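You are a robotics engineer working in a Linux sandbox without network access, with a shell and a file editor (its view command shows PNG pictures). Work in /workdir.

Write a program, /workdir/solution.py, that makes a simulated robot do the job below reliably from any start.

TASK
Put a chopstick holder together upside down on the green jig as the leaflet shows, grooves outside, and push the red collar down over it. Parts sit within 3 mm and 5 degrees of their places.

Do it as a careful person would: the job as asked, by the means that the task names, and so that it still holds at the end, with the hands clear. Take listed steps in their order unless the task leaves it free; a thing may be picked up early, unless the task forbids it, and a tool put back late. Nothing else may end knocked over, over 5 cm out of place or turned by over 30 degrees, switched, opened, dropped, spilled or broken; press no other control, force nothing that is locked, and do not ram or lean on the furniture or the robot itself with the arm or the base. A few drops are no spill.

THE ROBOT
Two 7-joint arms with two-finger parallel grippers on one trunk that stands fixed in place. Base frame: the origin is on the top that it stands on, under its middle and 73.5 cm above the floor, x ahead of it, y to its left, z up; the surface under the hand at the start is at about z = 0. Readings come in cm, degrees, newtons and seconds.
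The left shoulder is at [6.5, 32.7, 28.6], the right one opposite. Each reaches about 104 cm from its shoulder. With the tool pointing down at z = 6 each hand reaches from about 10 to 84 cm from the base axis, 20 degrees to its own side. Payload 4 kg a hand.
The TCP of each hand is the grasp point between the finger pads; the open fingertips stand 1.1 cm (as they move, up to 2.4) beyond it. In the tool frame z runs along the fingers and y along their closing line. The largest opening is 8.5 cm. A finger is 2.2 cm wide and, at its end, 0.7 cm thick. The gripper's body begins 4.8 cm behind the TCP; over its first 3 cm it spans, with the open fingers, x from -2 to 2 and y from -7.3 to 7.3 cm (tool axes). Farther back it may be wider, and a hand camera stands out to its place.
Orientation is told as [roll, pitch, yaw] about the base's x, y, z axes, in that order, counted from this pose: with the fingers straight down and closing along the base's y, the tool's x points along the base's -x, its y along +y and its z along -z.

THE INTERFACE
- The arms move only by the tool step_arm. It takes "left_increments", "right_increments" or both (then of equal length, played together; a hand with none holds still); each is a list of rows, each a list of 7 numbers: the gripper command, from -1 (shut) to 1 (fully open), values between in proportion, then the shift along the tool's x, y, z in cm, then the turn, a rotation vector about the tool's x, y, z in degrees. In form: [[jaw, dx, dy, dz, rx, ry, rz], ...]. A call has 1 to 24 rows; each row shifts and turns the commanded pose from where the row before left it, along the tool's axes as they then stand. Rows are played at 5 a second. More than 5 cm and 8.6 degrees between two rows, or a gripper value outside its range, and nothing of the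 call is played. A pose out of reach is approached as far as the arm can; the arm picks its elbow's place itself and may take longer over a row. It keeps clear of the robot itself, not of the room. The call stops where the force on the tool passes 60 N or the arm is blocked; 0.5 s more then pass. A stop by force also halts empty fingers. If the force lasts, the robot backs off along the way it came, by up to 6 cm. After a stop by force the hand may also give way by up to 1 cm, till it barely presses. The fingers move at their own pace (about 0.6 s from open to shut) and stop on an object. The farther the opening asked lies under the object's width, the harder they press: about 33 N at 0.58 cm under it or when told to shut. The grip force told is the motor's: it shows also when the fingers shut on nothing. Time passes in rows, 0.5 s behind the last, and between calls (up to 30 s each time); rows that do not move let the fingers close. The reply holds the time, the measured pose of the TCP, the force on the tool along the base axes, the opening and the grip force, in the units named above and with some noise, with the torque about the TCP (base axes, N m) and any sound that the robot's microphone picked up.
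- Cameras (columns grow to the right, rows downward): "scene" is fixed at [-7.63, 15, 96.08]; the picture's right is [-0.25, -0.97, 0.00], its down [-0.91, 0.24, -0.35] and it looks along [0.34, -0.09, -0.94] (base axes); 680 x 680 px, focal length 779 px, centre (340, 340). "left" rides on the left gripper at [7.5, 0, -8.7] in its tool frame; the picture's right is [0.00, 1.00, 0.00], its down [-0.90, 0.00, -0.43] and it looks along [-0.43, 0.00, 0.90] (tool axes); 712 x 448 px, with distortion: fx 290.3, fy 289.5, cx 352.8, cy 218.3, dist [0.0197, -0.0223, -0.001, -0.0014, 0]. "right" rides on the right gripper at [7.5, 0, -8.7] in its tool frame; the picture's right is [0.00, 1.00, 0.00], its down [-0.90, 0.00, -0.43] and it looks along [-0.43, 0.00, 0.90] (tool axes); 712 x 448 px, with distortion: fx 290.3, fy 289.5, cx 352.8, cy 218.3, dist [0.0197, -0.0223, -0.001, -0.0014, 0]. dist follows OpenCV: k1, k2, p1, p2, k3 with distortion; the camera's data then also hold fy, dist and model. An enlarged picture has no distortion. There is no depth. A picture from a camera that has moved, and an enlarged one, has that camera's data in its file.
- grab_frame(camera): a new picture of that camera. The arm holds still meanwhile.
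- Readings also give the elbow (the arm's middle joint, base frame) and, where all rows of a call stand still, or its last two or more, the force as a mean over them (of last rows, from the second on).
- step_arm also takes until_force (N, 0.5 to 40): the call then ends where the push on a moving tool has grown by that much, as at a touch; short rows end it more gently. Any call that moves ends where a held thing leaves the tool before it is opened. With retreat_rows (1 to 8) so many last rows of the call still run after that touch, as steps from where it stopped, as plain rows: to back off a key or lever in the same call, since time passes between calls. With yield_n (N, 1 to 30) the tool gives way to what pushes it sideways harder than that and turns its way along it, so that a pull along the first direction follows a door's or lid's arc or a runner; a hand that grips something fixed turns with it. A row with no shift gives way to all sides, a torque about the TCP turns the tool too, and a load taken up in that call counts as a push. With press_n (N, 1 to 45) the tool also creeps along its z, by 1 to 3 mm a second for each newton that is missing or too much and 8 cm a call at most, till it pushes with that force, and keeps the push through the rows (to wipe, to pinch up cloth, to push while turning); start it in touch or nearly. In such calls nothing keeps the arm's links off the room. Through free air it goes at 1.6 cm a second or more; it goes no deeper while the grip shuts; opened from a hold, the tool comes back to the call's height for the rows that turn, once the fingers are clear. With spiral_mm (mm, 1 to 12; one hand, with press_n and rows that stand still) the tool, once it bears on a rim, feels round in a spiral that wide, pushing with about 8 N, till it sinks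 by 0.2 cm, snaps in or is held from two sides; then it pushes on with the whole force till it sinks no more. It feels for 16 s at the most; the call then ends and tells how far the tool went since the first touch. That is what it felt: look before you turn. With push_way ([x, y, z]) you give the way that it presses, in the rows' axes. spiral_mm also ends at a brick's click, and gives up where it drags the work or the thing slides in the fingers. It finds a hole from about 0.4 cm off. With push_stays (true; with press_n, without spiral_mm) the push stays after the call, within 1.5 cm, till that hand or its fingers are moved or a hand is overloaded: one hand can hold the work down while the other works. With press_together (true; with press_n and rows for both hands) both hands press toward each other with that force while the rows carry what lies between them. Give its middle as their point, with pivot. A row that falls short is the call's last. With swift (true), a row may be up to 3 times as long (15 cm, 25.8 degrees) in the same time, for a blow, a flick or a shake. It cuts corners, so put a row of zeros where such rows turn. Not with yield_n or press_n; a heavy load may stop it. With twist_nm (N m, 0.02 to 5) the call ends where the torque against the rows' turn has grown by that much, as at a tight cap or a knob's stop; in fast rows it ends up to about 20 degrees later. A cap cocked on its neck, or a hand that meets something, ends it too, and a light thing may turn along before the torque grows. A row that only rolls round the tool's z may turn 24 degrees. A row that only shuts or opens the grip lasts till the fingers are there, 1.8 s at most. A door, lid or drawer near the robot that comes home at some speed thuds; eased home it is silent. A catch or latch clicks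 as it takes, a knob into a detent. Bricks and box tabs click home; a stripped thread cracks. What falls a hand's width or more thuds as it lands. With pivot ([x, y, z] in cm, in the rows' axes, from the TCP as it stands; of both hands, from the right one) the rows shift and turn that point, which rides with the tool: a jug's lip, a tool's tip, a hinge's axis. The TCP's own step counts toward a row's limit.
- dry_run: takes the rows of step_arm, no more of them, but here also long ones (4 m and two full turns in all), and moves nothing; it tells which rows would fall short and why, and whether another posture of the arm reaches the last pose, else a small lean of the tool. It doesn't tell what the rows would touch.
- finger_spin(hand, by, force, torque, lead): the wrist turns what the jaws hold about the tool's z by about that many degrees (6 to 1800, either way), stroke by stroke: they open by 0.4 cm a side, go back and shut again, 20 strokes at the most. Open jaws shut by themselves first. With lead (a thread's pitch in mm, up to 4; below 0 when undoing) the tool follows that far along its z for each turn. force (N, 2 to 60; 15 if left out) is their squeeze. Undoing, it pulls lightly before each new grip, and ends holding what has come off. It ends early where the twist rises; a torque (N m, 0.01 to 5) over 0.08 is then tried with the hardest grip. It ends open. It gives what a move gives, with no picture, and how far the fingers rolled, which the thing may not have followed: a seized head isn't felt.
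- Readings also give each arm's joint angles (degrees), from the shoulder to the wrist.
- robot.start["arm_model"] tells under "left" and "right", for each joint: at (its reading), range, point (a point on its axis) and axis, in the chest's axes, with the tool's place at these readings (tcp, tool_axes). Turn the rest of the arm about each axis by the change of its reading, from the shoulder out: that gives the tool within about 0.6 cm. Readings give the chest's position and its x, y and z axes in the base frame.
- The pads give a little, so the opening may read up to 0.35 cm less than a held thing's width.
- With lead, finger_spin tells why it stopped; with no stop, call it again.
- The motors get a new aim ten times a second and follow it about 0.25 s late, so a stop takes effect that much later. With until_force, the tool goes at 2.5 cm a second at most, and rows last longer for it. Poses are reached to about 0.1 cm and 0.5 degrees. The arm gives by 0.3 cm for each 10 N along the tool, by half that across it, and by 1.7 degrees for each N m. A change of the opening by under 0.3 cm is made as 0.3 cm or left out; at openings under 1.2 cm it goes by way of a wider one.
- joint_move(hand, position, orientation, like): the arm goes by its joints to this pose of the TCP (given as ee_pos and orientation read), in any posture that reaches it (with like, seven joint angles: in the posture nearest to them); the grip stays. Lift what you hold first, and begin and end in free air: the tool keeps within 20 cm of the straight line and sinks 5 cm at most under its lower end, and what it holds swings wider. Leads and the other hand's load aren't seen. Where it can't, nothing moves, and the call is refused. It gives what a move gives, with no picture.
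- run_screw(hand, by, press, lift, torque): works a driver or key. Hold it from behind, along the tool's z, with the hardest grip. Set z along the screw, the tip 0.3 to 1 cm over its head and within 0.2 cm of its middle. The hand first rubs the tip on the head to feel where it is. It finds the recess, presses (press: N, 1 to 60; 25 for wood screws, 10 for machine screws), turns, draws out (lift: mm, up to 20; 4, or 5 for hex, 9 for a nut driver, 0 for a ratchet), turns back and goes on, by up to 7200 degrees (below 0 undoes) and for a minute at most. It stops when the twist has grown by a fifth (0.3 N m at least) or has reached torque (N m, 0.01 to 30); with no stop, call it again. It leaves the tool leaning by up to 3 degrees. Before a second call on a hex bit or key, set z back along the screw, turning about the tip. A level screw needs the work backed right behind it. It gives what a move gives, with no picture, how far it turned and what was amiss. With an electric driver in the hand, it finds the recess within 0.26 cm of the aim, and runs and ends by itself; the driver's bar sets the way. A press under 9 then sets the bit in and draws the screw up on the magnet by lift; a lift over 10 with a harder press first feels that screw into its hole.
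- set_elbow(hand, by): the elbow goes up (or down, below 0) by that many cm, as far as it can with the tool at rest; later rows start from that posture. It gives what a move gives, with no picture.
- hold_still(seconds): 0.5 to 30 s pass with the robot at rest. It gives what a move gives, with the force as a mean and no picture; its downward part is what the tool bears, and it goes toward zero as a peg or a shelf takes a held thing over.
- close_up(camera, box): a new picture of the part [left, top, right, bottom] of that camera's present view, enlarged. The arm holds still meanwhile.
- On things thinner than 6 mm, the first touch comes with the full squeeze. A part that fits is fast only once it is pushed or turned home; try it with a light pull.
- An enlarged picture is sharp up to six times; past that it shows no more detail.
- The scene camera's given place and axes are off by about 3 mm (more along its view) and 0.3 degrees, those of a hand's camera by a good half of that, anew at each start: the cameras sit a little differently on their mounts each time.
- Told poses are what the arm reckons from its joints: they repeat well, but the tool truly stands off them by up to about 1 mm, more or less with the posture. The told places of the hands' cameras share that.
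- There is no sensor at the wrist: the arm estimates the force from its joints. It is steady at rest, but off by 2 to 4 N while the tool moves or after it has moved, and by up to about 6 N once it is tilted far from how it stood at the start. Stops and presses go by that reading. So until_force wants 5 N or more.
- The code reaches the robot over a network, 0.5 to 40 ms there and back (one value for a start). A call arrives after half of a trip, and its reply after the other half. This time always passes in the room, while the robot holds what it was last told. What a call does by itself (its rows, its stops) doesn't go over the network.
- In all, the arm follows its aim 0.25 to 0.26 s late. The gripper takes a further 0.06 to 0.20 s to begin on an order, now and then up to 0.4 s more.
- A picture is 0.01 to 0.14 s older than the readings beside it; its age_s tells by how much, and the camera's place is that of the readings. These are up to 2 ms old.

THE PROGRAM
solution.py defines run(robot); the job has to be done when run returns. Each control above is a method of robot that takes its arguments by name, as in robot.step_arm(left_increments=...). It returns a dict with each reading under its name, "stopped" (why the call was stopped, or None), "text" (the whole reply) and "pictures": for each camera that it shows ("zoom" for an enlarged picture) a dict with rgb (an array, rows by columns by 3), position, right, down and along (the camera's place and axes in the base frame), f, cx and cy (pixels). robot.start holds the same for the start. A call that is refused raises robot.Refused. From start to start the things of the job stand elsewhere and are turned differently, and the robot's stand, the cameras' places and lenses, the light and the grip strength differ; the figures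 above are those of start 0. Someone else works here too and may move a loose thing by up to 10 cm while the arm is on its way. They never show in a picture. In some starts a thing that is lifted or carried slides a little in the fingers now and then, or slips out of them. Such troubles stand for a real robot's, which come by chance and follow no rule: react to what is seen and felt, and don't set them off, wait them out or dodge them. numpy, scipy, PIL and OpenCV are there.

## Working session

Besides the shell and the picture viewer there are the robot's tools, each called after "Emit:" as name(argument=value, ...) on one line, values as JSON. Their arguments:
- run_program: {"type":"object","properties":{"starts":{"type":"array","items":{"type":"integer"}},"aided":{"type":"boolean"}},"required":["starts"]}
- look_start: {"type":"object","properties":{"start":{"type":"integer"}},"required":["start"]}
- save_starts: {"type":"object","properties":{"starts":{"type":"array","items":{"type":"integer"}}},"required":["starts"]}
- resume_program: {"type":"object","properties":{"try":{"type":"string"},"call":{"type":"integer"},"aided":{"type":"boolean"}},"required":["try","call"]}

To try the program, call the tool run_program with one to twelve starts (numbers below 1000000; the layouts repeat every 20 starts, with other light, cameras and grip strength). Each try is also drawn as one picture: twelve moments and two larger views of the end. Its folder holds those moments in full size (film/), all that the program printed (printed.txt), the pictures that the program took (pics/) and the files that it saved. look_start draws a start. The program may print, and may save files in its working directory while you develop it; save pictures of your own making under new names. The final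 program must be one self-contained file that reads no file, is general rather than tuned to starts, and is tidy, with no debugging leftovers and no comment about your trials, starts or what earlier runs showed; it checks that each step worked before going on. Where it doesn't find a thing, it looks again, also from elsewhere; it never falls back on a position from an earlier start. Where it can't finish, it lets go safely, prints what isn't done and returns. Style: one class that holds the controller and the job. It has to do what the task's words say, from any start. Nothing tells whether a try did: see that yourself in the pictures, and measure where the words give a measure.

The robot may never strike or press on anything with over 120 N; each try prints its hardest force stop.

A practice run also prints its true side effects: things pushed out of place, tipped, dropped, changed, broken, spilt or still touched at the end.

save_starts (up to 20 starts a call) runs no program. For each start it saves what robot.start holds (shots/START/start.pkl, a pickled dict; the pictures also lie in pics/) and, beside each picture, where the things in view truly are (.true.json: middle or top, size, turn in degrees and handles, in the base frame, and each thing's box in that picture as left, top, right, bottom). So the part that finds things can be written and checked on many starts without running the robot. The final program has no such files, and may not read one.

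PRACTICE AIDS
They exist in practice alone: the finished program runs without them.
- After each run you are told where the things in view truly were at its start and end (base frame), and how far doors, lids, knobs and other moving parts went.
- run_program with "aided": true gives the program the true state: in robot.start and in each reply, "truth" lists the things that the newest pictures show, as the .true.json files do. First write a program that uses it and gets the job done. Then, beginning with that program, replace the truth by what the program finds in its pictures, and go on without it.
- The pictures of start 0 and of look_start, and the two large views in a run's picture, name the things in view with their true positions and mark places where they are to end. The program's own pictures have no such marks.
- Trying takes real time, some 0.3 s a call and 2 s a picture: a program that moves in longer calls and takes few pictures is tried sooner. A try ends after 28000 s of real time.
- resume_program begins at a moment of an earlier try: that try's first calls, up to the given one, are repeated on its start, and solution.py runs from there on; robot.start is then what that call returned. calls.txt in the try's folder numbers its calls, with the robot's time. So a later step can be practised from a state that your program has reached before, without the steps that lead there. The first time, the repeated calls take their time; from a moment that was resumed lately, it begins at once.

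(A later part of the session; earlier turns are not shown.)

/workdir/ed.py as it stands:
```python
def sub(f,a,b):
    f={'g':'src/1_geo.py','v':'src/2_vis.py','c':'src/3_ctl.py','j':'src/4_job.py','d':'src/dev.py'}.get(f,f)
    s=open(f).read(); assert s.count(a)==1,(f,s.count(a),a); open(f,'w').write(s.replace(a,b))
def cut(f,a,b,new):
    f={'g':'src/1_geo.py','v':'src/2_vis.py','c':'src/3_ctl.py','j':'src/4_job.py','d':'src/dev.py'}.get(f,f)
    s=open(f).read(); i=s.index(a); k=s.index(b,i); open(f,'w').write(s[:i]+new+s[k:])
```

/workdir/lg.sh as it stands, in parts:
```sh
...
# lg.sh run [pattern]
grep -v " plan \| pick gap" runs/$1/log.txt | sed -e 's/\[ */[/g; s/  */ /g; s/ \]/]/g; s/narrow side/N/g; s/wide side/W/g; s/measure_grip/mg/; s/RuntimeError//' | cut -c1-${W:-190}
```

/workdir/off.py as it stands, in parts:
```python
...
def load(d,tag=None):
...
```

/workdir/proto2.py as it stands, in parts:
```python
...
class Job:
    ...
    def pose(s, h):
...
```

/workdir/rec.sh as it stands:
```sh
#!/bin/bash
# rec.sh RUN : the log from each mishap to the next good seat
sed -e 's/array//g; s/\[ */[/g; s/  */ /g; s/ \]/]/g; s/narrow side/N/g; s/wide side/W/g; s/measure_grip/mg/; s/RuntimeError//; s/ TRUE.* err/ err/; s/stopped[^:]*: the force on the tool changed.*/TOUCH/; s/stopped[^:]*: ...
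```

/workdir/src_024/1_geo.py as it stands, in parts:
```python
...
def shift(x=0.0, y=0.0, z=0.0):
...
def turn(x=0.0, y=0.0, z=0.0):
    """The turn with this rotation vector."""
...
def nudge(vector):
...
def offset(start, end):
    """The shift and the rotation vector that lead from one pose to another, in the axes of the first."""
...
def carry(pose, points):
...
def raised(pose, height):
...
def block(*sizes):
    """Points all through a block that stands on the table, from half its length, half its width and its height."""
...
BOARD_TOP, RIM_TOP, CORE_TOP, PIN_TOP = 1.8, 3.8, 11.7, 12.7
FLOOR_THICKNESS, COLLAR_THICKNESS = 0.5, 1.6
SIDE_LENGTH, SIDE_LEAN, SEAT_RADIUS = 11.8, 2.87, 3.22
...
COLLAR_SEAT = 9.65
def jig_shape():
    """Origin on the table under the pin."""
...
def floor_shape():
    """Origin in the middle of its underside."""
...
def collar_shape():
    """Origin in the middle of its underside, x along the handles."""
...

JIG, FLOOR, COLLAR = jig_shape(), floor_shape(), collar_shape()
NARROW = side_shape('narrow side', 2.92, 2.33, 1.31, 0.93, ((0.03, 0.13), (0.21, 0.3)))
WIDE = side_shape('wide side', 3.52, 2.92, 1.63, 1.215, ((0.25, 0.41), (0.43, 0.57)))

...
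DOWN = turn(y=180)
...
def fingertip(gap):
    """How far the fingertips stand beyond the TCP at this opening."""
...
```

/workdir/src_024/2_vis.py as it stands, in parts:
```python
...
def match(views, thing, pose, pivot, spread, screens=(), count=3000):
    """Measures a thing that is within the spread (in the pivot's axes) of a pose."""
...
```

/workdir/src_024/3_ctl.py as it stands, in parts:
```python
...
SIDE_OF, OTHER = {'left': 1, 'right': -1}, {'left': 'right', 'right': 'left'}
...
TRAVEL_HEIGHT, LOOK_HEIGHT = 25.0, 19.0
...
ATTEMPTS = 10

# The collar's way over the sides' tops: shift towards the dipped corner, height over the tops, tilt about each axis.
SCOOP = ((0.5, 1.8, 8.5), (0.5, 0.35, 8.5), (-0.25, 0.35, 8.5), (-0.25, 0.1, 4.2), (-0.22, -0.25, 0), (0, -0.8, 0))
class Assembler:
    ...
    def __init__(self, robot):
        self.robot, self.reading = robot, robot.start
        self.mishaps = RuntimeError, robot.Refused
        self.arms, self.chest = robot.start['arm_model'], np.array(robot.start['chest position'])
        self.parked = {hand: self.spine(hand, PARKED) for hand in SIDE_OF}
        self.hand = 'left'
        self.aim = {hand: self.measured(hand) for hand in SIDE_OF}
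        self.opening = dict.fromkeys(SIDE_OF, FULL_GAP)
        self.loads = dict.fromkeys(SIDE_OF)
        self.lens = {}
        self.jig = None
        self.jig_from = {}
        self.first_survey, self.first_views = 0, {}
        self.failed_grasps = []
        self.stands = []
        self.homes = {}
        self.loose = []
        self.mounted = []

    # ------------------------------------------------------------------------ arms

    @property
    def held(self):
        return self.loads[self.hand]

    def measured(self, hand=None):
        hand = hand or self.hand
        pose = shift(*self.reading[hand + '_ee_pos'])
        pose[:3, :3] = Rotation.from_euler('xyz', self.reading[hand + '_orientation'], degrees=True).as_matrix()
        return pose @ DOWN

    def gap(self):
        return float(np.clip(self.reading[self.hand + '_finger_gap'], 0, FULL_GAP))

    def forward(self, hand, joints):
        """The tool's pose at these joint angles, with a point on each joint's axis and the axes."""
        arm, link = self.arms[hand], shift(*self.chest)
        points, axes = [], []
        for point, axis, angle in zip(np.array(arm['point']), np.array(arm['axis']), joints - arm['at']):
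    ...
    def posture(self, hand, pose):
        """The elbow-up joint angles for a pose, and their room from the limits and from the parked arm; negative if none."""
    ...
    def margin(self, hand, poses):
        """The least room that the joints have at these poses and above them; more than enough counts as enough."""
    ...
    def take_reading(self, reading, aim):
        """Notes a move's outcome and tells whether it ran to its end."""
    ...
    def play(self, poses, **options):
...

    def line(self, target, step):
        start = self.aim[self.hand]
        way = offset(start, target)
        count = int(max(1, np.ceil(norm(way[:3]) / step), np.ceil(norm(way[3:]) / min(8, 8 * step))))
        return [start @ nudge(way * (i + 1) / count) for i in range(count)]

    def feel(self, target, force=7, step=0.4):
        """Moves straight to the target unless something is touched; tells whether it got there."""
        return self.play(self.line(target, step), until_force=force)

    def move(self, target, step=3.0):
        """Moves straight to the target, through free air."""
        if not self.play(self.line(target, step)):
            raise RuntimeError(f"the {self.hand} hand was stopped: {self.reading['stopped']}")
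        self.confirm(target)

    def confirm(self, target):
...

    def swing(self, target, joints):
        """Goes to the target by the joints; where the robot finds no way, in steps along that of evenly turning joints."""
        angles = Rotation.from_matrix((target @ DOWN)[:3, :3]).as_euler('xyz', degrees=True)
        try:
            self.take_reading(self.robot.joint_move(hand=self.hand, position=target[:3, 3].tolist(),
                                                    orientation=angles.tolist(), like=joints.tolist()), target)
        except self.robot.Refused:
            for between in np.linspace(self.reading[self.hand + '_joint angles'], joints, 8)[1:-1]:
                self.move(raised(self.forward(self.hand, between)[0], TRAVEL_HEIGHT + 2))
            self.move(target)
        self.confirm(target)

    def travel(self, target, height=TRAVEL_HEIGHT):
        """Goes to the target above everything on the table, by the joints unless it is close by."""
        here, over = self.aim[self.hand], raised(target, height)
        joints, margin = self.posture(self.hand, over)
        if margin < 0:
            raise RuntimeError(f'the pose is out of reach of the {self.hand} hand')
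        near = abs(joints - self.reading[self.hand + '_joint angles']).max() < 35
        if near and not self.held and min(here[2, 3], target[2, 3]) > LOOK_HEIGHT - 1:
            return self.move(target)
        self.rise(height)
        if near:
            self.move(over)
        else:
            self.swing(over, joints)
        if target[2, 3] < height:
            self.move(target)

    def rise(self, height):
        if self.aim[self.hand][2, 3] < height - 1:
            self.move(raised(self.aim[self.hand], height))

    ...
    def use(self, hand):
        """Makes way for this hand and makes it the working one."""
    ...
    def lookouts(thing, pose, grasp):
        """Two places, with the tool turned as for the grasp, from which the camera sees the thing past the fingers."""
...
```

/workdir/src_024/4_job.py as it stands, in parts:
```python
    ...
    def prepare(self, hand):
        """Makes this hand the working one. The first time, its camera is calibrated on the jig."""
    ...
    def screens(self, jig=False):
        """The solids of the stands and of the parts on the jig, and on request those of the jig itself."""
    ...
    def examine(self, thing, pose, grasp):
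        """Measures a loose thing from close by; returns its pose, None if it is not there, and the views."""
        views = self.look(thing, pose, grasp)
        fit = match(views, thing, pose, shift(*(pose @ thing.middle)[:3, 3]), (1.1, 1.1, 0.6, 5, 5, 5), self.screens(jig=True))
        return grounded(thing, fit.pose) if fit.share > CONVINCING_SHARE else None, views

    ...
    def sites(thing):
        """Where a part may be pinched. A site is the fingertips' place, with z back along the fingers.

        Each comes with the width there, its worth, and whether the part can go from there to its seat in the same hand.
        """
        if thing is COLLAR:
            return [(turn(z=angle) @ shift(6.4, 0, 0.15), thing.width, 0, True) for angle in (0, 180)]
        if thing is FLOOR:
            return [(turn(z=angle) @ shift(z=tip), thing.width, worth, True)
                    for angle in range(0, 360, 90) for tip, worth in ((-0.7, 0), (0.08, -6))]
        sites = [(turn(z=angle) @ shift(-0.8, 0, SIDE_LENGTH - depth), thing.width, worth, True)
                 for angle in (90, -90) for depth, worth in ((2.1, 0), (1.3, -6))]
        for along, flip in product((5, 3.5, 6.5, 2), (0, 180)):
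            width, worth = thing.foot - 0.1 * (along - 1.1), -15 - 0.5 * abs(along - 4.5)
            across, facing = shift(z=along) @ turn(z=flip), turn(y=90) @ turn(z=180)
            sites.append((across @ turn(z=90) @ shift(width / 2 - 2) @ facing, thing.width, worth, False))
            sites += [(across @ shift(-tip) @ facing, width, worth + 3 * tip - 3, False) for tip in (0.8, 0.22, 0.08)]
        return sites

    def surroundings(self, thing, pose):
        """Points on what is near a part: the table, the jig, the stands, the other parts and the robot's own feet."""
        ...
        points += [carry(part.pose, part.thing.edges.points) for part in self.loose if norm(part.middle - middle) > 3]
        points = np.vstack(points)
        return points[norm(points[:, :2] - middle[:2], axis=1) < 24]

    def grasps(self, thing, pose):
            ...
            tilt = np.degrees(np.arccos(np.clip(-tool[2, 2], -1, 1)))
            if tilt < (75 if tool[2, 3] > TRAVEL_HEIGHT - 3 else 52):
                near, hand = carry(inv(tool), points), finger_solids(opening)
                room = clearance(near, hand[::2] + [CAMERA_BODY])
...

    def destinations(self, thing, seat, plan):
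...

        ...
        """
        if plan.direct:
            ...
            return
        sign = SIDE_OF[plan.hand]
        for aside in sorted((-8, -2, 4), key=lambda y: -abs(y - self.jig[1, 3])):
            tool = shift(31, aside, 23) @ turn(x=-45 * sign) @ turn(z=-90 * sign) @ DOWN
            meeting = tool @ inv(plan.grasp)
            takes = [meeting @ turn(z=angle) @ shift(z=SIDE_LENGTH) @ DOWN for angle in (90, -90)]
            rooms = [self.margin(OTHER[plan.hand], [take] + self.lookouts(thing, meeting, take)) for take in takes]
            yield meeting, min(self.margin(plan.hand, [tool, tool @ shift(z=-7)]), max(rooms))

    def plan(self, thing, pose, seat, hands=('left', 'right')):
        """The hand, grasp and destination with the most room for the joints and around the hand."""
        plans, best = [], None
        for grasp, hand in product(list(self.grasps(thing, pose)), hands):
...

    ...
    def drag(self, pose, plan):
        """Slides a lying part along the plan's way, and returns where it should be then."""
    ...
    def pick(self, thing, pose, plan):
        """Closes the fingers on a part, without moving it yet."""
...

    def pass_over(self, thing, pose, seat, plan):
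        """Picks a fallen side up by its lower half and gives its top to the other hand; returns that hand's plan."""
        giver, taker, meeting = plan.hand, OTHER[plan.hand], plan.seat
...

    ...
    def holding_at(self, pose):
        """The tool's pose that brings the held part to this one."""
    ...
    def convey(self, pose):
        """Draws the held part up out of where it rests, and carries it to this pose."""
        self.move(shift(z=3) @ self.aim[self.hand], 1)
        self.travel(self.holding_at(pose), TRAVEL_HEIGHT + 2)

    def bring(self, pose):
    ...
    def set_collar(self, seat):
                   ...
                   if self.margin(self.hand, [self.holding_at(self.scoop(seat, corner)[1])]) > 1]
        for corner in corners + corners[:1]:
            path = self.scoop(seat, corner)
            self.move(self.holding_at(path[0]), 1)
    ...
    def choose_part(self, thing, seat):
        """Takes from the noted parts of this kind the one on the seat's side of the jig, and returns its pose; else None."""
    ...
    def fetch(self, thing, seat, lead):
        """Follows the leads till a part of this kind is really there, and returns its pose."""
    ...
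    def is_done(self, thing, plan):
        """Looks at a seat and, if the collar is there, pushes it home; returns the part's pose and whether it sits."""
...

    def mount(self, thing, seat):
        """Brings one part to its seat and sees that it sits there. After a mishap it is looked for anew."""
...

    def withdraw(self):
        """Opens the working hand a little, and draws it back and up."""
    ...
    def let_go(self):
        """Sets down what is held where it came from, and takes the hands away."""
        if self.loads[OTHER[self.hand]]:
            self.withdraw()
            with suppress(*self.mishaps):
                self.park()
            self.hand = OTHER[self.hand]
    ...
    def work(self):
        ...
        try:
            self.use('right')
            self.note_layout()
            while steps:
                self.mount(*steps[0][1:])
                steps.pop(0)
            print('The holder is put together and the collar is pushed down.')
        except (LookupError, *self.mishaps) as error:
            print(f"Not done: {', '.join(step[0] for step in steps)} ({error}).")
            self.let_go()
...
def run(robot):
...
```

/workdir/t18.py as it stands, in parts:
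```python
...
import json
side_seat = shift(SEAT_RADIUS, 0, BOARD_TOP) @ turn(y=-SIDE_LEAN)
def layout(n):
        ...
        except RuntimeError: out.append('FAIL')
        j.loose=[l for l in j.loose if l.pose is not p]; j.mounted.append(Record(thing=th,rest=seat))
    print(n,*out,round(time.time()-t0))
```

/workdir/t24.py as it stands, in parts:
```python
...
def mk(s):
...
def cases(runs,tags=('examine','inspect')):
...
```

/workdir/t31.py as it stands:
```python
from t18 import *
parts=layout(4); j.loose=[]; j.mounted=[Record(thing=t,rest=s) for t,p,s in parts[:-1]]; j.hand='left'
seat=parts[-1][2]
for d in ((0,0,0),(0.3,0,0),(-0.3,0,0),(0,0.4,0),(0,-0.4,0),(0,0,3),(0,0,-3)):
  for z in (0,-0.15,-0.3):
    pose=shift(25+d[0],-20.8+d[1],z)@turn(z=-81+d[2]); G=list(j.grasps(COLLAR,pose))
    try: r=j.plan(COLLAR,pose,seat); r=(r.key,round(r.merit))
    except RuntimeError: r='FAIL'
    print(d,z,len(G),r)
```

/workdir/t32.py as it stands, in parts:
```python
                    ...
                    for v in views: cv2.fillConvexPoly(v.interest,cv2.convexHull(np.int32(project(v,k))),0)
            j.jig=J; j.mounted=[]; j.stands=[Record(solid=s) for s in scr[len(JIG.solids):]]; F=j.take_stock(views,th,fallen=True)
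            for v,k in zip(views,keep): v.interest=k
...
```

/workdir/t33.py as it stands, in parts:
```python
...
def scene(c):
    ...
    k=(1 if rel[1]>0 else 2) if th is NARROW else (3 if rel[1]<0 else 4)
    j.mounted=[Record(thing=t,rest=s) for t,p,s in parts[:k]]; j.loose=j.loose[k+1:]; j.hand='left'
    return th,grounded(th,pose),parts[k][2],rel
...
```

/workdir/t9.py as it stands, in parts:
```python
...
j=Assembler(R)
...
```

```bash
cd /workdir && for s in 73 75 76 77 78 79; do echo == $s; grep "DROP\|LANDED" runs/025_start$s/log.txt | sed -e 's/array//g; s/\[ */[/g; s/  */ /g' | tr '\n' ' '; echo; done; echo; ./rec.sh 025_start78 | grep -v "no hand" | head -24 | cut -c1-130; echo; ./rec.sh 025_start77 | awk '/LANDED collar/{on=1} on' | head -50 | cut -c1-130
```

```text
== 73
DROP [-7.95 19.02 21.74] 0.06 LANDED floor [(([-6.48, 17.24, 26.2 ]), -83.0, 3)] DROP [-0.03 -6.38 24. ] 0.94 LANDED collar [(([-0.01, 0.23, 19.2 ]), -90.0, 0)] 
== 75
DROP [-8.02 19. 11.23] 0.18 LANDED floor [(([-7.92, 19. , 20.6 ]), -70.0, 0)] DROP [-9.5 -13.43 10.98] 0.21 LANDED collar [(([-7.14, -19.35, 19.8 ]), 111.0, 0)] 
== 76
DROP [-7.99 19.03 16.48] 0.05 LANDED floor [(([-8.01, 19.13, 26. ]), -70.0, 2)] DROP [-18.21 -20.6 24.33] 0.0 LANDED collar [(([-9.19, -21.83, 25.3 ]), -37.0, 0)] 
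== 77
DROP [-4.81 14.29 27.23] 0.58 LANDED floor [(([-3.85, 12.64, 26.3 ]), 17.0, 2)] DROP [0.02 6.38 24. ] 0.92 LANDED collar [(([0.07, -0.11, 19.3 ]), -90.0, 0)] 
== 78
DROP [-1.58 3.24 26.75] 0.46 LANDED floor [(([-0.13, -0.05, 22.8 ]), -180.0, 2)] 
== 79
DROP [-7.2 18.13 27.13] 0.85 LANDED floor [(([-4.53, 14.01, 26.5 ]), -102.0, 5)] DROP [0.01 7.04 21. ] 0.98 LANDED collar [(([0.01, 0.08, 19. ]), 90.0, 0)] 

LANDED floor [(([-0.13, -0.05, 22.8]), -180.0, 2)]
72 182s v14-16 r inspect floor 0.69 None ok=False 
72 182s v16-16 r plan ('floor', 'right', 32) 10.4 
80 197s v16-18 r examine floor 0.31 None at [-7.98 19. 1.78] 
108 260s v26-26 l take_stock floor [-8 19 2]0.42 [8 13 5]0.35 [3 27 5]0.32
108 260s v26-26 l plan ('floor', 'left', 47) 2.2 
133 348s v30-32 l examine floor 0.33 None at [-7.75 19.41 2.3] 
133 348s v32-32 l plan DRAG left [-7. 0. 0.]
141 367s v32-34 l examine floor 0.41 None at [3.27 27.24 5.04] 
169 422s v42-42 r take_stock floor [1 17 3]0.71 [1 -16 3]0.59 [-7 -7 2]0.40 [5 -6 2]0.39
169 422s v42-42 r plan DRAG left [-3.5 0. 0.]
177 457s v42-44 l examine floor 0.74 [-0.35 -0.21 1.43 1.36 0.95 -4.19] at [0.7 -15.54 3.14] err [-5.76 -29.33 0.68]
189 479s v44-46 r inspect floor 0.71 None ok=False 
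217 547s v54-54 l take_stock floor [-8 19 2]0.40 [4 -22 5]0.38 [7 12 5]0.37
217 547s v54-54 l plan ('floor', 'left', 5) 5.3 
226 591s v54-56 l examine floor 0.27 None at [-7.7 19.27 2.34] 
254 639s v64-64 r take_stock floor [1 29 3]0.64 [1 -15 3]0.64 [1 16 3]0.60 [1 -20 3]0.55
254 639s v64-64 r plan DRAG left [-3.5 0. 0.]
262 682s v64-66 l examine floor 0.51 None at [0.69 28.56 3.23] 
262 682s v66-66 l plan DRAG left [-7. 0. 0.]
270 704s v66-68 l examine floor 0.85 [-0.28 -0.17 1.2 2.28 0.05 3.16] at [1.02 -15.19 3.16] err [-5.67 -28.94 0.8]
282 728s v68-70 r inspect floor 0.72 None ok=False 
310 794s v78-78 l take_stock floor [-8 19 2]0.42 [8 13 5]0.37 [4 -22 5]0.34
310 794s v78-78 l plan ('floor', 'left', 19) 2.8 

LANDED collar [(([0.07, -0.11, 19.3]), -90.0, 0)]
336 706s v59-61 l inspect collar 0.37 None ok=False 
336 706s v61-61 l plan ('collar', 'left', 0) 17.0 
342 712s v61-63 l examine collar 0.02 None at [-19.82 -9.34 0.82] 
370 770s v71-71 r take_stock collar [-13 -27 1]0.50
370 770s v71-71 r plan ('collar', 'left', 2) 12.9 
378 812s v71-73 l examine collar 0.9 [0.01 0.13 -0.05 0.59 0.06 -0.43] at [-13.37 -26.59 0.92] err [-0.03 0.01 0.07]
378 812s v73-73 l plan ('collar', 'left', 2) 13.3 
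389 833s v73-74 l mg 0.74 moved 0.63 total [0.06 -0. 0.3 -0.01 -1.3 0.18] err [-0.12 0.05 -0.28]
392 836s v74-75 l mg 0.75 moved 0.04 total [0.04 -0. 0.34 -0.02 -1.21 0.22] err [-0.13 -0. -0.31]
401 846s v75-76 l mg 0.79 moved 0.05 total [0.08 0.02 0.33 0.02 -1.22 0.13] err [-0.18 -0.05 -0.25]
404 850s v76-77 l mg 0.76 moved 0.05 total [0.07 -0.01 0.29 0.02 -1.24 0.15] err [-0.07 0.02 -0.3]
413 860s v77-78 l mg 0.78 moved 0.08 total [0.08 -0. 0.33 0.02 -0.81 0.22] err [-0.14 -0. -0.37]
416 863s v78-79 l mg 0.75 moved 0.05 total [0.04 -0. 0.31 0.01 -0.76 0.23] err [-0.15 0.05 -0.3]
425 873s v79-80 l mg 0.79 moved 0.34 total [0.09 -0.05 0.29 0.02 0.44 0.2] err [-0.1 -0.01 -0.29]
428 878s v80-81 l mg 0.73 moved 0.04 total [0.07 -0.04 0.29 0.04 0.54 0.27] err [-0.05 0.05 -0.32]
437 888s v81-82 l mg 0.75 moved 0.30 total [0.08 -0.05 0.27 0.06 1.63 0.31] err [-0.13 -0.03 -0.32]
440 892s v82-83 l mg 0.71 moved 0.03 total [0.07 -0.06 0.26 0.06 1.72 0.29] err [-0.06 -0. -0.33]
449 902s v83-84 l mg 0.77 moved 0.43 total [0.07 -0.04 0.24 0.11 3.35 0.18] err [-0.14 -0.02 -0.32]
452 906s v84-85 l mg 0.69 moved 0.06 total [0.06 0.02 0.22 0.13 3.28 0.04] err [-0.1 -0.01 -0.3]
 !! 453 908.2 mount/set_collar ('the collar does not go over the sides')
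459 916s v85-86 l mg 0.77 moved 0.11 total [0.02 -0.08 0.19 0.18 3.45 0.1] err [-0.04 0.07 -0.27]
472 934s v86-88 l inspect collar 0.36 None ok=False 
480 945s v88-90 l examine collar 0.9 [-0.09 0.05 -0.01 0.1 -0. 0.22] at [-13.46 -26.5 0.87] 
480 945s v90-90 l plan ('collar', 'left', 2) 13.2 
491 966s v90-91 l mg 0.76 moved 0.51 total [0.02 0.01 0.18 -0.03 -1.32 0.14] err [-0.1 0.06 -0.34]
494 969s v91-92 l mg 0.76 moved 0.07 total [-0. -0.05 0.2 -0.05 -1.43 0.26] err [-0.06 0.01 -0.3]
503 980s v92-93 l mg 0.77 moved 0.07 total [0.02 -0.04 0.21 -0.01 -1.18 0.24] err [-0.14 -0.05 -0.27]
506 984s v93-94 l mg 0.76 moved 0.05 total [0.01 -0.04 0.22 -0. -1.32 0.2] err [-0.09 -0.05 -0.36]
515 994s v94-95 l mg 0.75 moved 0.13 total [0.01 -0.04 0.19 0.03 -0.93 0.17] err [-0.09 0.01 -0.33]
518 998s v95-96 l mg 0.74 moved 0.05 total [0. -0.05 0.2 0.04 -1.1 0.18] err [-0.13 0.02 -0.27]
527 1008s v96-97 l mg 0.71 moved 0.45 total [0.02 -0.03 0.11 0.08 0.35 0.12] err [-0.15 0.04 -0.31]
530 1012s v97-98 l mg 0.72 moved 0.06 total [0.01 -0.02 0.12 0.07 0.64 0.16] err [-0.1 -0.04 -0.3]
539 1022s v98-99 l mg 0.76 moved 0.23 total [-0.01 -0.05 0.12 0.1 1.51 0.07] err [-0.08 -0.02 -0.34]
542 1026s v99-100 l mg 0.75 moved 0.07 total [-0. 0. 0.15 0.13 1.76 -0.05] err [-0.17 0.03 -0.29]
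551 1037s v100-101 l mg 0.75 moved 0.27 total [0.02 -0.05 0.1 0.18 2.63 -0.] err [-0.12 -0.05 -0.3]
554 1041s v101-102 l mg 0.72 moved 0.05 total [-0. -0.04 0.1 0.2 2.81 0.02] err [-0.14 0.01 -0.3]
 !! 555 1043.2 mount/set_collar ('the collar does not go over the sides')
561 1051s v102-103 l mg 0.77 moved 0.09 total [-0. -0.06 0.1 0.24 3.15 0.16] err [-0.05 0.06 -0.32]
574 1069s v103-105 l inspect collar 0.34 None ok=False 
602 1125s v113-113 r take_stock collar [-14 -27 1]0.50
602 1125s v113-113 r plan ('collar', 'left', 2) 12.9 
610 1167s v113-115 l examine collar 0.9 [-0.01 0.13 -0.06 0.75 0.11 -0.44] at [-13.51 -26.64 0.93] 
610 1167s v115-115 l plan ('collar', 'left', 2) 13.5 
621 1189s v115-116 l mg 0.74 moved 0.45 total [-0.02 -0.05 0.1 -0.04 -1.39 0.25] err [-0.06 0.01 -0.26]
624 1192s v116-117 l mg 0.75 moved 0.11 total [-0.01 -0.02 0.16 -0.05 -1.54 0.34] err [-0.07 0. -0.32]
633 1202s v117-118 l mg 0.84 moved 0.07 total [-0.03 -0.06 0.13 -0.02 -1.44 0.3] err [-0.06 0. -0.31]
 stop 634 set_collar/lower [34.88, 2.8, 13.59] [-0.4, 1.3, 0.0] TOUCH
before push 1.22 [([35.0, -4.0, 12.0], 178)]
 stop 641 set_collar/push_collar [34.96, -4.09, 14.15] [0.9, 0.6, 3.3] TOUCH
```

```bash
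cd /workdir && n=0; for d in runs/01[2-9]_* runs/02[0125]_*; do [ -f $d/log.txt ] || continue; n=$((n+1)); grep -H "held thing\|slipped out" $d/log.txt | awk -v d=${d#runs/} '/held thing/{s=$0; next} {print d, s, $0; s=""}' | sed -e 's/runs[^ ]*log.txt://g; s/stopped.*held thing[^!]*/LEFT /; s/  */ /g; s/RuntimeError(.the //; s/ slipped out.*//; s/\] \[[^]]*\]/]/' | cut -c1-150; done; echo $n runs
```

```text
012_start33 stop 107 pick [33.95, 34.28, 16.28] LEFT !! 107 246.9 mount/pick narrow side
012_start33 stop 241 pick [33.96, -22.33, 16.26] LEFT !! 241 450.6 mount/pick narrow side
012_start36 stop 346 pick [32.43, 5.15, 17.68] LEFT !! 346 608.1 mount/pick wide side
013_start33 stop 246 pick [27.78, -9.52, 5.47] LEFT !! 246 429.1 mount/pick collar
013_start36 stop 247 pick [37.49, 7.81, 17.91] LEFT !! 247 451.6 mount/pick wide side
013_start36 stop 297 set_collar/bring/travel [16.61, -14.78, 27.0] LEFT !! 297 518.5 mount/set_collar/bring/travel collar
013_start38 !! 217 399.6 mount/pick wide side
013_start38 stop 307 set_collar/bring/travel [18.64, 2.82, 27.04] LEFT !! 307 557.2 mount/set_collar/bring/travel collar
013_start41 stop 215 pick [38.96, 12.23, 16.29] LEFT !! 215 394.5 mount/pick wide side
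014_start46 !! 189 369.3 mount/set_side/bring/travel wide side
016_start52 stop 187 set_floor/bring/travel [33.83, 24.0, 17.66] LEFT !! 187 381.0 mount/set_floor/bring/travel floor
021_start65 stop 201 set_side/bring [33.97, -15.25, 16.22] LEFT !! 201 386.9 mount/set_side/bring wide side
025_start73 stop 123 set_floor/bring/convey/travel [24.78, 16.96, 26.95] LEFT !! 123 307.3 mount/set_floor/bring/convey/travel floor
025_start73 stop 316 set_side/bring/convey [33.89, -22.39, 16.21] LEFT !! 316 731.7 mount/set_side/bring/convey narrow side
68 runs
```

```bash
cd /workdir && ./rec.sh 025_start79 | awk '/LANDED collar/{on=1} on' | head -16 | cut -c1-130; python3 - <<'E'
import pickle
S=pickle.load(open('runs/025_start79/views.pkl','rb'))
for i,s in enumerate(S):
    if s['tag']=='inspect' and i>55 and i<75: print(i,[(t['name'][0],t['centre'],t['tilt']) for t in s['truth'] if 'leaf' not in t['name']])
E
```

```text
LANDED collar [(([0.01, 0.08, 19.]), 90.0, 0)]
336 645s v59-61 l inspect collar 0.42 None ok=False 
336 645s v61-61 l plan ('collar', 'left', 4) 12.2 
344 658s v61-63 l examine collar 0.03 None at [-9.71 -27.75 0.85] 
372 712s v71-71 r take_stock collar [0 3 11]0.74
372 712s v71-71 r plan ('collar', 'left', 13) 2.3 
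380 744s v71-73 l examine collar 0.98 [0.01 -0.04 -0.19 0.1 -0.14 -0.07] at [-0.03 2.73 10.72] err [0.01 -0.12 -0.07]
380 744s v73-73 l plan ('collar', 'left', 13) 3.4 
391 762s v73-74 l mg 1.0 moved 0.13 total [0.08 -0.01 -0.09 0.03 -0.19 0.19] err [-0.02 0.11 -0.1]
400 773s v74-75 l mg 0.97 moved 6.34 total [-0.01 -0.01 -0.33 0.47 24.19 -0.02] err [-0.04 0.11 -0.04]
403 777s v75-76 l mg 1.0 moved 0.06 total [-0.01 -0.02 -0.34 0.62 23.9 -0.04] err [-0.07 0.14 -0.1]
412 788s v76-77 l mg 1.0 moved 3.18 total [-0.16 0.04 -0.43 0.59 36.08 0.16] err [0.06 0.04 -0.16]
415 792s v77-78 l mg 1.0 moved 0.04 total [-0.14 0. -0.43 0.55 36.16 0.24] err [0.03 0.13 -0.14]
424 803s v78-79 l mg 1.0 moved 3.47 total [-0.35 -0.02 -0.44 0.17 49.55 -0.06] err [0.05 0.07 -0.09]
427 806s v79-80 l mg 1.0 moved 0.06 total [-0.36 0.03 -0.47 0.15 49.53 -0.14] err [-0.02 0.06 -0.12]
436 817s v80-81 l mg 1.0 moved 0.04 total [-0.37 0.02 -0.43 0.1 49.71 -0.15] err [-0.04 0.01 -0.14]
56 [('w', [32.9, 6.0, 7.7], 3), ('n', [30.0, 8.9, 7.7], 3), ('w', [27.1, 6.0, 7.7], 3), ('n', [30.0, 2.8, 7.7], 0), ('s', [30.0, 6.0, 12.0], 0), ('r', [20.2, -21.8, 0.8], 0)]
59 [('w', [32.9, 6.1, 7.8], 3), ('n', [30.0, 9.0, 7.7], 3), ('w', [27.1, 6.1, 7.7], 3), ('n', [30.0, 2.8, 7.7], 0), ('s', [30.0, 6.0, 12.0], 0), ('r', [30.0, 8.7, 10.7], 63)]
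60 [('w', [32.9, 6.1, 7.8], 3), ('n', [30.0, 9.0, 7.7], 3), ('w', [27.1, 6.1, 7.7], 3), ('n', [30.0, 2.8, 7.7], 0), ('s', [30.0, 6.0, 12.0], 0), ('r', [30.0, 8.7, 10.7], 63)]
```

```bash
cd /workdir && cat > t35.py <<'E'
from t24 import *
runs=sorted(os.path.basename(os.path.dirname(p)) for p in glob.glob('runs/02[125]*/views.pkl'))
FL=shift(z=COLLAR_THICKNESS)@turn(x=180)
for c in cases(runs,('examine',)):
    if c.th is not COLLAR or c.share<0.6: continue
    vs=[mk(s) for s in c.vs]
    r=[match(vs,COLLAR,p,c.pivot,(1.1,1.1,.6,5,5,5),c.screens).share for p in (c.pose,c.pose@FL)]
    print(c.run[-2:],c.T[0]['tilt'] if c.T else None,np.round(r,2),end=' | ')
E
python3 t35.py; cat > t36.py <<'E'
from t18 import *
layout(0); FL=shift(z=COLLAR_THICKNESS)@turn(x=180)
def G(site,lean): return site@shift(z=1.1*np.sin(np.radians(abs(lean))))@turn(y=lean)@shift(z=fingertip(2.2))@DOWN
res=[]
for x,z,tilt,spin in product((28,34,40),(28,34,40),(75,90),(0,90,180,270)):
  m=[]
  for hand in SIDE_OF:
    sign=SIDE_OF[hand]; g=G(FL@shift(6.4,0,.15),0)
    tool=shift(x,0,z)@turn(x=-tilt*sign)@turn(z=spin*sign)@DOWN; meeting=tool@inv(g)
    a=min(j.posture(hand,p)[1] for p in (tool,tool@shift(z=-7)))
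    best=-99
    for lean in (-16,0,16):
        take=meeting@G(turn(z=180)@shift(6.4,0,.15),lean)
        b=min(j.posture(OTHER[hand],p)[1] for p in [take]+j.lookouts(COLLAR,meeting,take))
        if b>best: best,L=b,(lean,round(np.degrees(np.arccos(-take[2,2]))),take[:3,3].round())
    m.append((round(a),round(best),L))
  res.append((min(min(k[:2]) for k in m),x,z,tilt,spin,m[0]))
for r in sorted(res,key=lambda r:-r[0])[:12]: print(r)
E
python3 t36.py | tail -n +3
```

```text
60 0 [1.   0.81] | 62 0 [0.98 0.73] | 65 0 [1.   0.77] | 66 0 [1.   0.73] | 66 0 [1.   0.69] | 68 0 [1.   0.75] | 69 0 [1.   0.76] | 72 0 [0.99 0.78] | 74 0 [1.   0.73] | 61 0 [0.99 0.76] | 61 0 [1.   0.76] | 63 0 [1.   0.76] | 64 0 [1.   0.72] | 67 0 [1.   0.77] | 70 0 [1.   0.77] | 71 0 [1.   0.78] | 73 0 [1.   0.76] | 73 52 [0.99 0.78] | 75 0 [1.   0.78] | 75 0 [0.97 0.76] | 76 0 [1.   0.74] | 76 0 [1.   0.76] | 77 0 [1.   0.69] | 77 180 [0.9  0.99] | 79 0 [1.   0.78] | 79 63 [0.98 0.71] | (19, 40, 40, 90, 180, (21, 19, (-16, 90, array([52., -4., 40.]))))
(19, 40, 40, 90, 270, (21, 19, (-16, 74, array([40., -4., 28.]))))
(18, 40, 28, 90, 180, (18, 19, (0, 90, array([53., -3., 28.]))))
(17, 40, 34, 90, 180, (19, 17, (-16, 90, array([52., -4., 34.]))))
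(16, 40, 28, 75, 90, (19, 16, (16, 89, array([40., -7., 40.]))))
(15, 40, 34, 90, 90, (15, 19, (16, 74, array([40., -4., 47.]))))
(14, 40, 40, 90, 90, (21, 14, (16, 74, array([40., -4., 53.]))))
(13, 40, 28, 75, 180, (19, 13, (-16, 104, array([52., -4., 27.]))))
(13, 40, 40, 75, 180, (28, 13, (-16, 104, array([52., -4., 39.]))))
(12, 40, 34, 75, 180, (23, 12, (-16, 104, array([52., -4., 33.]))))
(11, 34, 40, 90, 180, (11, 14, (0, 90, array([47., -3., 40.]))))
(11, 40, 28, 90, 0, (18, 11, (-16, 90, array([28., -4., 28.]))))
```

```bash
cd /workdir && python3 - <<'E'
from ed import *
# --- low, stepwise carrying
cut('c',"    def line(self","    def feel(","""    def line(self, target, step, via=()):
        poses = [self.aim[self.hand]]
        for end in *via, target:
            start, way = poses[-1], offset(poses[-1], end)
            count = int(max(1, np.ceil(norm(way[:3]) / step), np.ceil(norm(way[3:]) / min(8, 8 * step))))
            poses += [start @ nudge(way * (i + 1) / count) for i in range(count)]
        return poses[1:]

""")
sub('c',"""    def move(self, target, step=3.0):
        \"\"\"Moves straight to the target, through free air.\"\"\"
        if not self.play(self.line(target, step)):""","""    def move(self, target, step=3.0, via=()):
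        \"\"\"Moves to the target in straight lines, through free air.\"\"\"
        if not self.play(self.line(target, step, via)):""")
cut('c',"    def swing(self","    def travel(","""    def swing(self, target, joints):
        \"\"\"Goes to the target and its posture by the joints. A load goes the same way in steps, so that it never sinks.\"\"\"
        if not self.held:
            angles = Rotation.from_matrix((target @ DOWN)[:3, :3]).as_euler('xyz', degrees=True)
            with suppress(self.robot.Refused):
                self.take_reading(self.robot.joint_move(hand=self.hand, position=target[:3, 3].tolist(),
                                                        orientation=angles.tolist(), like=joints.tolist()), target)
                return self.confirm(target)
        height = min(self.aim[self.hand][2, 3], target[2, 3])
        postures = np.linspace(self.reading[self.hand + '_joint angles'], joints, 7)[1:-1]
        self.move(target, via=[raised(self.forward(self.hand, posture)[0], height) for posture in postures])

""")
sub('j',"        self.travel(self.holding_at(pose), TRAVEL_HEIGHT + 2)\n","        self.travel(self.holding_at(pose), TRAVEL_HEIGHT + 2 if self.held.thing.grooved else LOOK_HEIGHT + 1)\n")
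sub('j',"and carries it to this pose.","and carries it to this pose no higher than need be.")
sub('c',"        if self.aim[self.hand][2, 3] < height - 1:\n","        if self.aim[self.hand][2, 3] < height - 0.5:\n")
# --- flipping the collar
sub('g',"""JIG, FLOOR, COLLAR = jig_shape(), floor_shape(), collar_shape()
""","""JIG, FLOOR, COLLAR = jig_shape(), floor_shape(), collar_shape()
COLLAR_TURNED_OVER = shift(z=COLLAR_THICKNESS) @ turn(x=180)
""")
cut('j',"        fit = match(views, thing, pose, shift(*(pose @ thing.middle)","        return grounded","""        middle, screens = shift(*(pose @ thing.middle)[:3, 3]), self.screens(jig=True)
        options = [pose, pose @ COLLAR_TURNED_OVER] if thing is COLLAR else [pose]
        fit = max((match(views, thing, option, middle, (1.1, 1.1, 0.6, 5, 5, 5), screens) for option in options),
                  key=lambda fit: fit.share)
""")
sub('j',"""            return [(turn(z=angle) @ shift(6.4, 0, 0.15), thing.width, 0, True) for angle in (0, 180)]
""","""            handles = [turn(z=angle) @ shift(6.4, 0, 0.15) for angle in (0, 180)]
            return ([(handle, thing.width, 0, True) for handle in handles]
                    + [(COLLAR_TURNED_OVER @ handle, thing.width, -15, False) for handle in handles])
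""")
sub('j',"""the stands, the other parts and the robot's own feet.\"\"\"""","""the stands, the other parts and the robot itself.\"\"\"""")
sub('j',"""        points = np.vstack(points)
        return points[norm(""","""        if self.loads[OTHER[self.hand]]:
            points.append(carry(self.aim[OTHER[self.hand]] @ shift(z=-3), block(1, 2, 5)))
        points = np.vstack(points)
        return points[norm(""")
sub('j',"            if tilt < (75 if tool[2, 3] > TRAVEL_HEIGHT - 3 else 52):\n","            if tilt < (100 if tool[2, 3] > LOOK_HEIGHT + 3 else 52):\n")
cut('j',"        sign = SIDE_OF[plan.hand]\n","    def plan(self","""        sign = SIDE_OF[plan.hand]
        ahead, height, tilt = (31, 23, 45) if thing.grooved else (40, 40, 90)
        free = [site @ shift(z=fingertip(width)) @ DOWN for site, width, worth, _ in self.sites(thing)
                if worth == 0 and norm(offset(site, plan.grasp)[:3]) > 3]
        for aside in sorted((-8, -2, 4), key=lambda y: -abs(y - self.jig[1, 3])):
            tool = shift(ahead, aside, height) @ turn(x=-tilt * sign) @ turn(z=-90 * sign) @ DOWN
            meeting = tool @ inv(plan.grasp)
            rooms = [self.margin(OTHER[plan.hand], [take] + self.lookouts(thing, meeting, take)) for take in meeting @ free]
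            yield meeting, min(self.margin(plan.hand, [tool, tool @ shift(z=-7)]), max(rooms))

""")
sub('j',"""Picks a fallen side up by its lower half and gives its top to the other hand; returns that hand's plan.""","""Picks a fallen part up as it lies and gives it to the other hand the right way round; returns that hand's plan.""")
# --- steps that can be checked again
cut('j',"    def mount(self","    def withdraw(","""    def mount(self, step):
        \"\"\"Brings one part to its seat, unless it is there already, and sees that it sits. After a mishap it is looked for anew.\"\"\"
        thing, seat = step.thing, step.seat
        put = {FLOOR.name: self.set_floor, COLLAR.name: self.set_collar}.get(thing.name, self.set_side)
        lead, mishap, step.rest = None if step.plan else self.choose_part(thing, seat), None, None
        for attempt in range(ATTEMPTS + 1):
            try:
                pose, seated = self.is_done(thing, step.plan) if step.plan else (None, False)
                if seated:
                    step.rest = inv(self.jig) @ pose
                    return
                if attempt == ATTEMPTS:
                    break
                if pose is None:
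                    pose = lead = self.fetch(thing, seat, None if attempt % 4 == 3 else lead)
                plan = self.plan(thing, pose, seat)
                self.prepare(plan.hand)
                if plan.way is not None:
                    lead = self.drag(pose, plan)
                    continue
                step.plan = self.take(thing, pose, plan) if plan.direct else self.pass_over(thing, pose, seat, plan)
                put(self.jig @ step.plan.seat)
                mishap = f'the {thing.name} does not sit in its place'
            except self.mishaps as error:
                mishap, sides_disturbed = error, thing is COLLAR and self.held
                self.let_go()
                for side in self.steps[1:-1] if sides_disturbed else ():
                    self.mount(side)
        raise RuntimeError(mishap)

""")
sub('j',"""    def pass_over(self""","""    def take(self, thing, pose, plan):
        \"\"\"Picks a part for its seat and returns the plan. In case of a mishap the collar is to go back to the table.\"\"\"
        self.pick(thing, pose, plan)
        home = self.homes.setdefault(thing.name, pose)
        if thing is COLLAR:
            self.held.source = home
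        return plan

    def pass_over(self""")
cut('j',"        side_seat = shift(","        try:\n            self.use('right')","")
cut('j',"            while steps:","            print('The holder","""            for step in self.steps:
                self.mount(step)
""")
sub('j',"""', '.join(step[0] for step in steps)}""","""', '.join(step.name for step in self.steps if step.rest is None)}""")
sub('c',"        self.mounted = []\n","        self.steps = [Record(name=name, thing=thing, seat=seat, plan=None, rest=None) for name, thing, seat in STEPS]\n")
sub('c',"""    @property
    def held(self):
        return self.loads[self.hand]

""","")
sub('c',"""    # ------------------------------------------------------------------------ arms
""","""    @property
    def held(self):
        return self.loads[self.hand]

    @property
    def mounted(self):
        return [step for step in self.steps if step.rest is not None]

    # ------------------------------------------------------------------------ arms
""")
sub('c',"""# The collar's way over""","""SIDE_SEAT = shift(SEAT_RADIUS, 0, BOARD_TOP) @ turn(y=-SIDE_LEAN)
STEPS = (('the floor', FLOOR, shift(z=CORE_TOP)),
         ('the left narrow side', NARROW, turn(z=90) @ SIDE_SEAT),
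         ('the right narrow side', NARROW, turn(z=-90) @ SIDE_SEAT),
         ('the near wide side', WIDE, turn(z=180) @ SIDE_SEAT),
         ('the far wide side', WIDE, SIDE_SEAT),
         ('the collar', COLLAR, shift(z=COLLAR_SEAT) @ turn(z=90)))

# The collar's way over""")
sub('j',"        for corner in corners + corners[:1]:\n","        for corner in corners[:2]:\n")
E
sed -i 's/j\.mounted=\[\]/j.steps=[]/; s/j\.mounted\.append/j.steps.append/; s/j\.mounted=/j.steps=/' t18.py t30.py t31.py t32.py t33.py
cat > t37.py <<'E'
from t18 import *
for n in (0,1,2,4,8,9,14):
    parts=layout(n); j.loose=[]; j.steps=[Record(thing=t,rest=s) for t,p,s in parts[:-1]]; j.hand='left'; j.loads=dict(left=None,right=None)
    _,pose,seat=parts[-1]; pose=pose@COLLAR_TURNED_OVER; t0=time.time()
    r=j.plan(COLLAR,pose,seat); out=[n,r.hand,r.number//7,r.number%7,round(r.merit),r.direct,r.seat[:3,3].round()]
    j.loads[r.hand]=True; j.aim[r.hand]=r.seat@r.grasp; j.hand=OTHER[r.hand]
    q=j.plan(COLLAR,r.seat,seat,[j.hand]); print(*out,'|',q.number//7,q.number%7,round(q.merit),(r.seat@q.grasp)[:3,3].round(),(r.seat@q.grasp)[:3,2].round(1),round(time.time()-t0))
E
python3 t37.py | tail -n +3; python3 t18.py | tail -n +3
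```

```text
0 left 2 2 -2 False [ 40. -10.  33.] | 1 0 9 [ 40. -13.  27.] [-0.   1.  -0.1] 1
1 left 2 2 -1 False [40.  2. 33.] | 1 0 9 [40. -1. 27.] [-0.   1.  -0.1] 1
2 right 3 0 -9 False [40. -7. 34.] | 0 1 7 [40. -4. 28.] [-0.  -1.  -0.1] 1
4 left 3 2 0 False [ 40. -10.  33.] | 0 0 9 [ 40. -13.  27.] [ 0.   1.  -0.1] 1
8 left 2 2 -1 False [ 40. -10.  33.] | 1 0 9 [ 40. -13.  27.] [-0.   1.  -0.1] 1
9 right 2 0 -6 False [40. -7. 34.] | 1 1 7 [40. -4. 28.] [ 0.  -1.  -0.1] 1
14 left 2 2 -1 False [ 40. -10.  33.] | 1 0 9 [ 40. -13.  27.] [-0.   1.  -0.1] 1
0 r0.0:16 l0.0:16 r0.0:16 r0.0:17 r2.0:17 l0.0:13 3
1 r0.0:16 l0.0:16 r0.0:16 r0.0:17 r2.0:17 l1.0:16 3
2 r0.24:6 l0.0:16 l2.0:17 l0.0:17 l0.0:17 r1.-8:9 4
3 r0.0:16 l0.0:16 r0.0:16 r0.0:17 r2.0:17 l0.0:16 3
4 r0.8:12 l0.0:16 l2.0:16 l0.0:17 l0.0:17 l1.0:17 3
5 r0.0:16 l0.0:16 r0.0:16 r0.0:17 r2.0:17 l0.0:14 2
6 r0.0:15 l0.0:16 r0.0:16 r0.0:17 l0.0:16 l1.-8:13 3
7 r0.0:16 l0.0:16 r0.0:16 r0.0:17 r0.0:16 l0.0:16 3
8 r0.0:15 l0.0:16 r0.0:16 r0.0:17 l0.0:16 l0.8:14 3
9 r0.0:15 l0.0:16 r0.0:16 r0.0:17 l0.0:16 r0.0:14 2
10 r0.16:10 l0.0:16 l0.0:17 l0.0:17 l0.0:17 l0.0:17 3
11 r0.0:16 l0.0:16 r0.0:16 r0.0:17 r2.0:17 l1.0:16 3
12 r0.0:15 l0.0:16 r0.0:16 r0.0:17 l0.0:16 r0.8:7 3
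13 r0.0:15 l0.0:16 l2.0:16 l0.0:17 l0.0:17 l0.0:17 2
14 r4.-16:7 l0.0:12 l0.0:17 l0.0:17 l0.0:16 l0.0:17 3
15 r0.0:15 l0.0:16 r0.0:16 r0.0:17 l0.0:16 l0.0:17 2
16 r0.0:15 l0.0:16 r0.0:16 r0.0:17 l0.0:16 l1.0:17 2
17 r0.0:16 l0.0:16 r0.0:16 r0.0:17 r2.0:17 l1.0:16 2
18 r0.16:10 l0.0:16 l0.0:17 l0.0:17 l0.0:17 r1.-16:7 3
19 r0.0:15 l0.0:16 l2.0:16 l0.0:17 l0.0:17 l0.16:12 3
```

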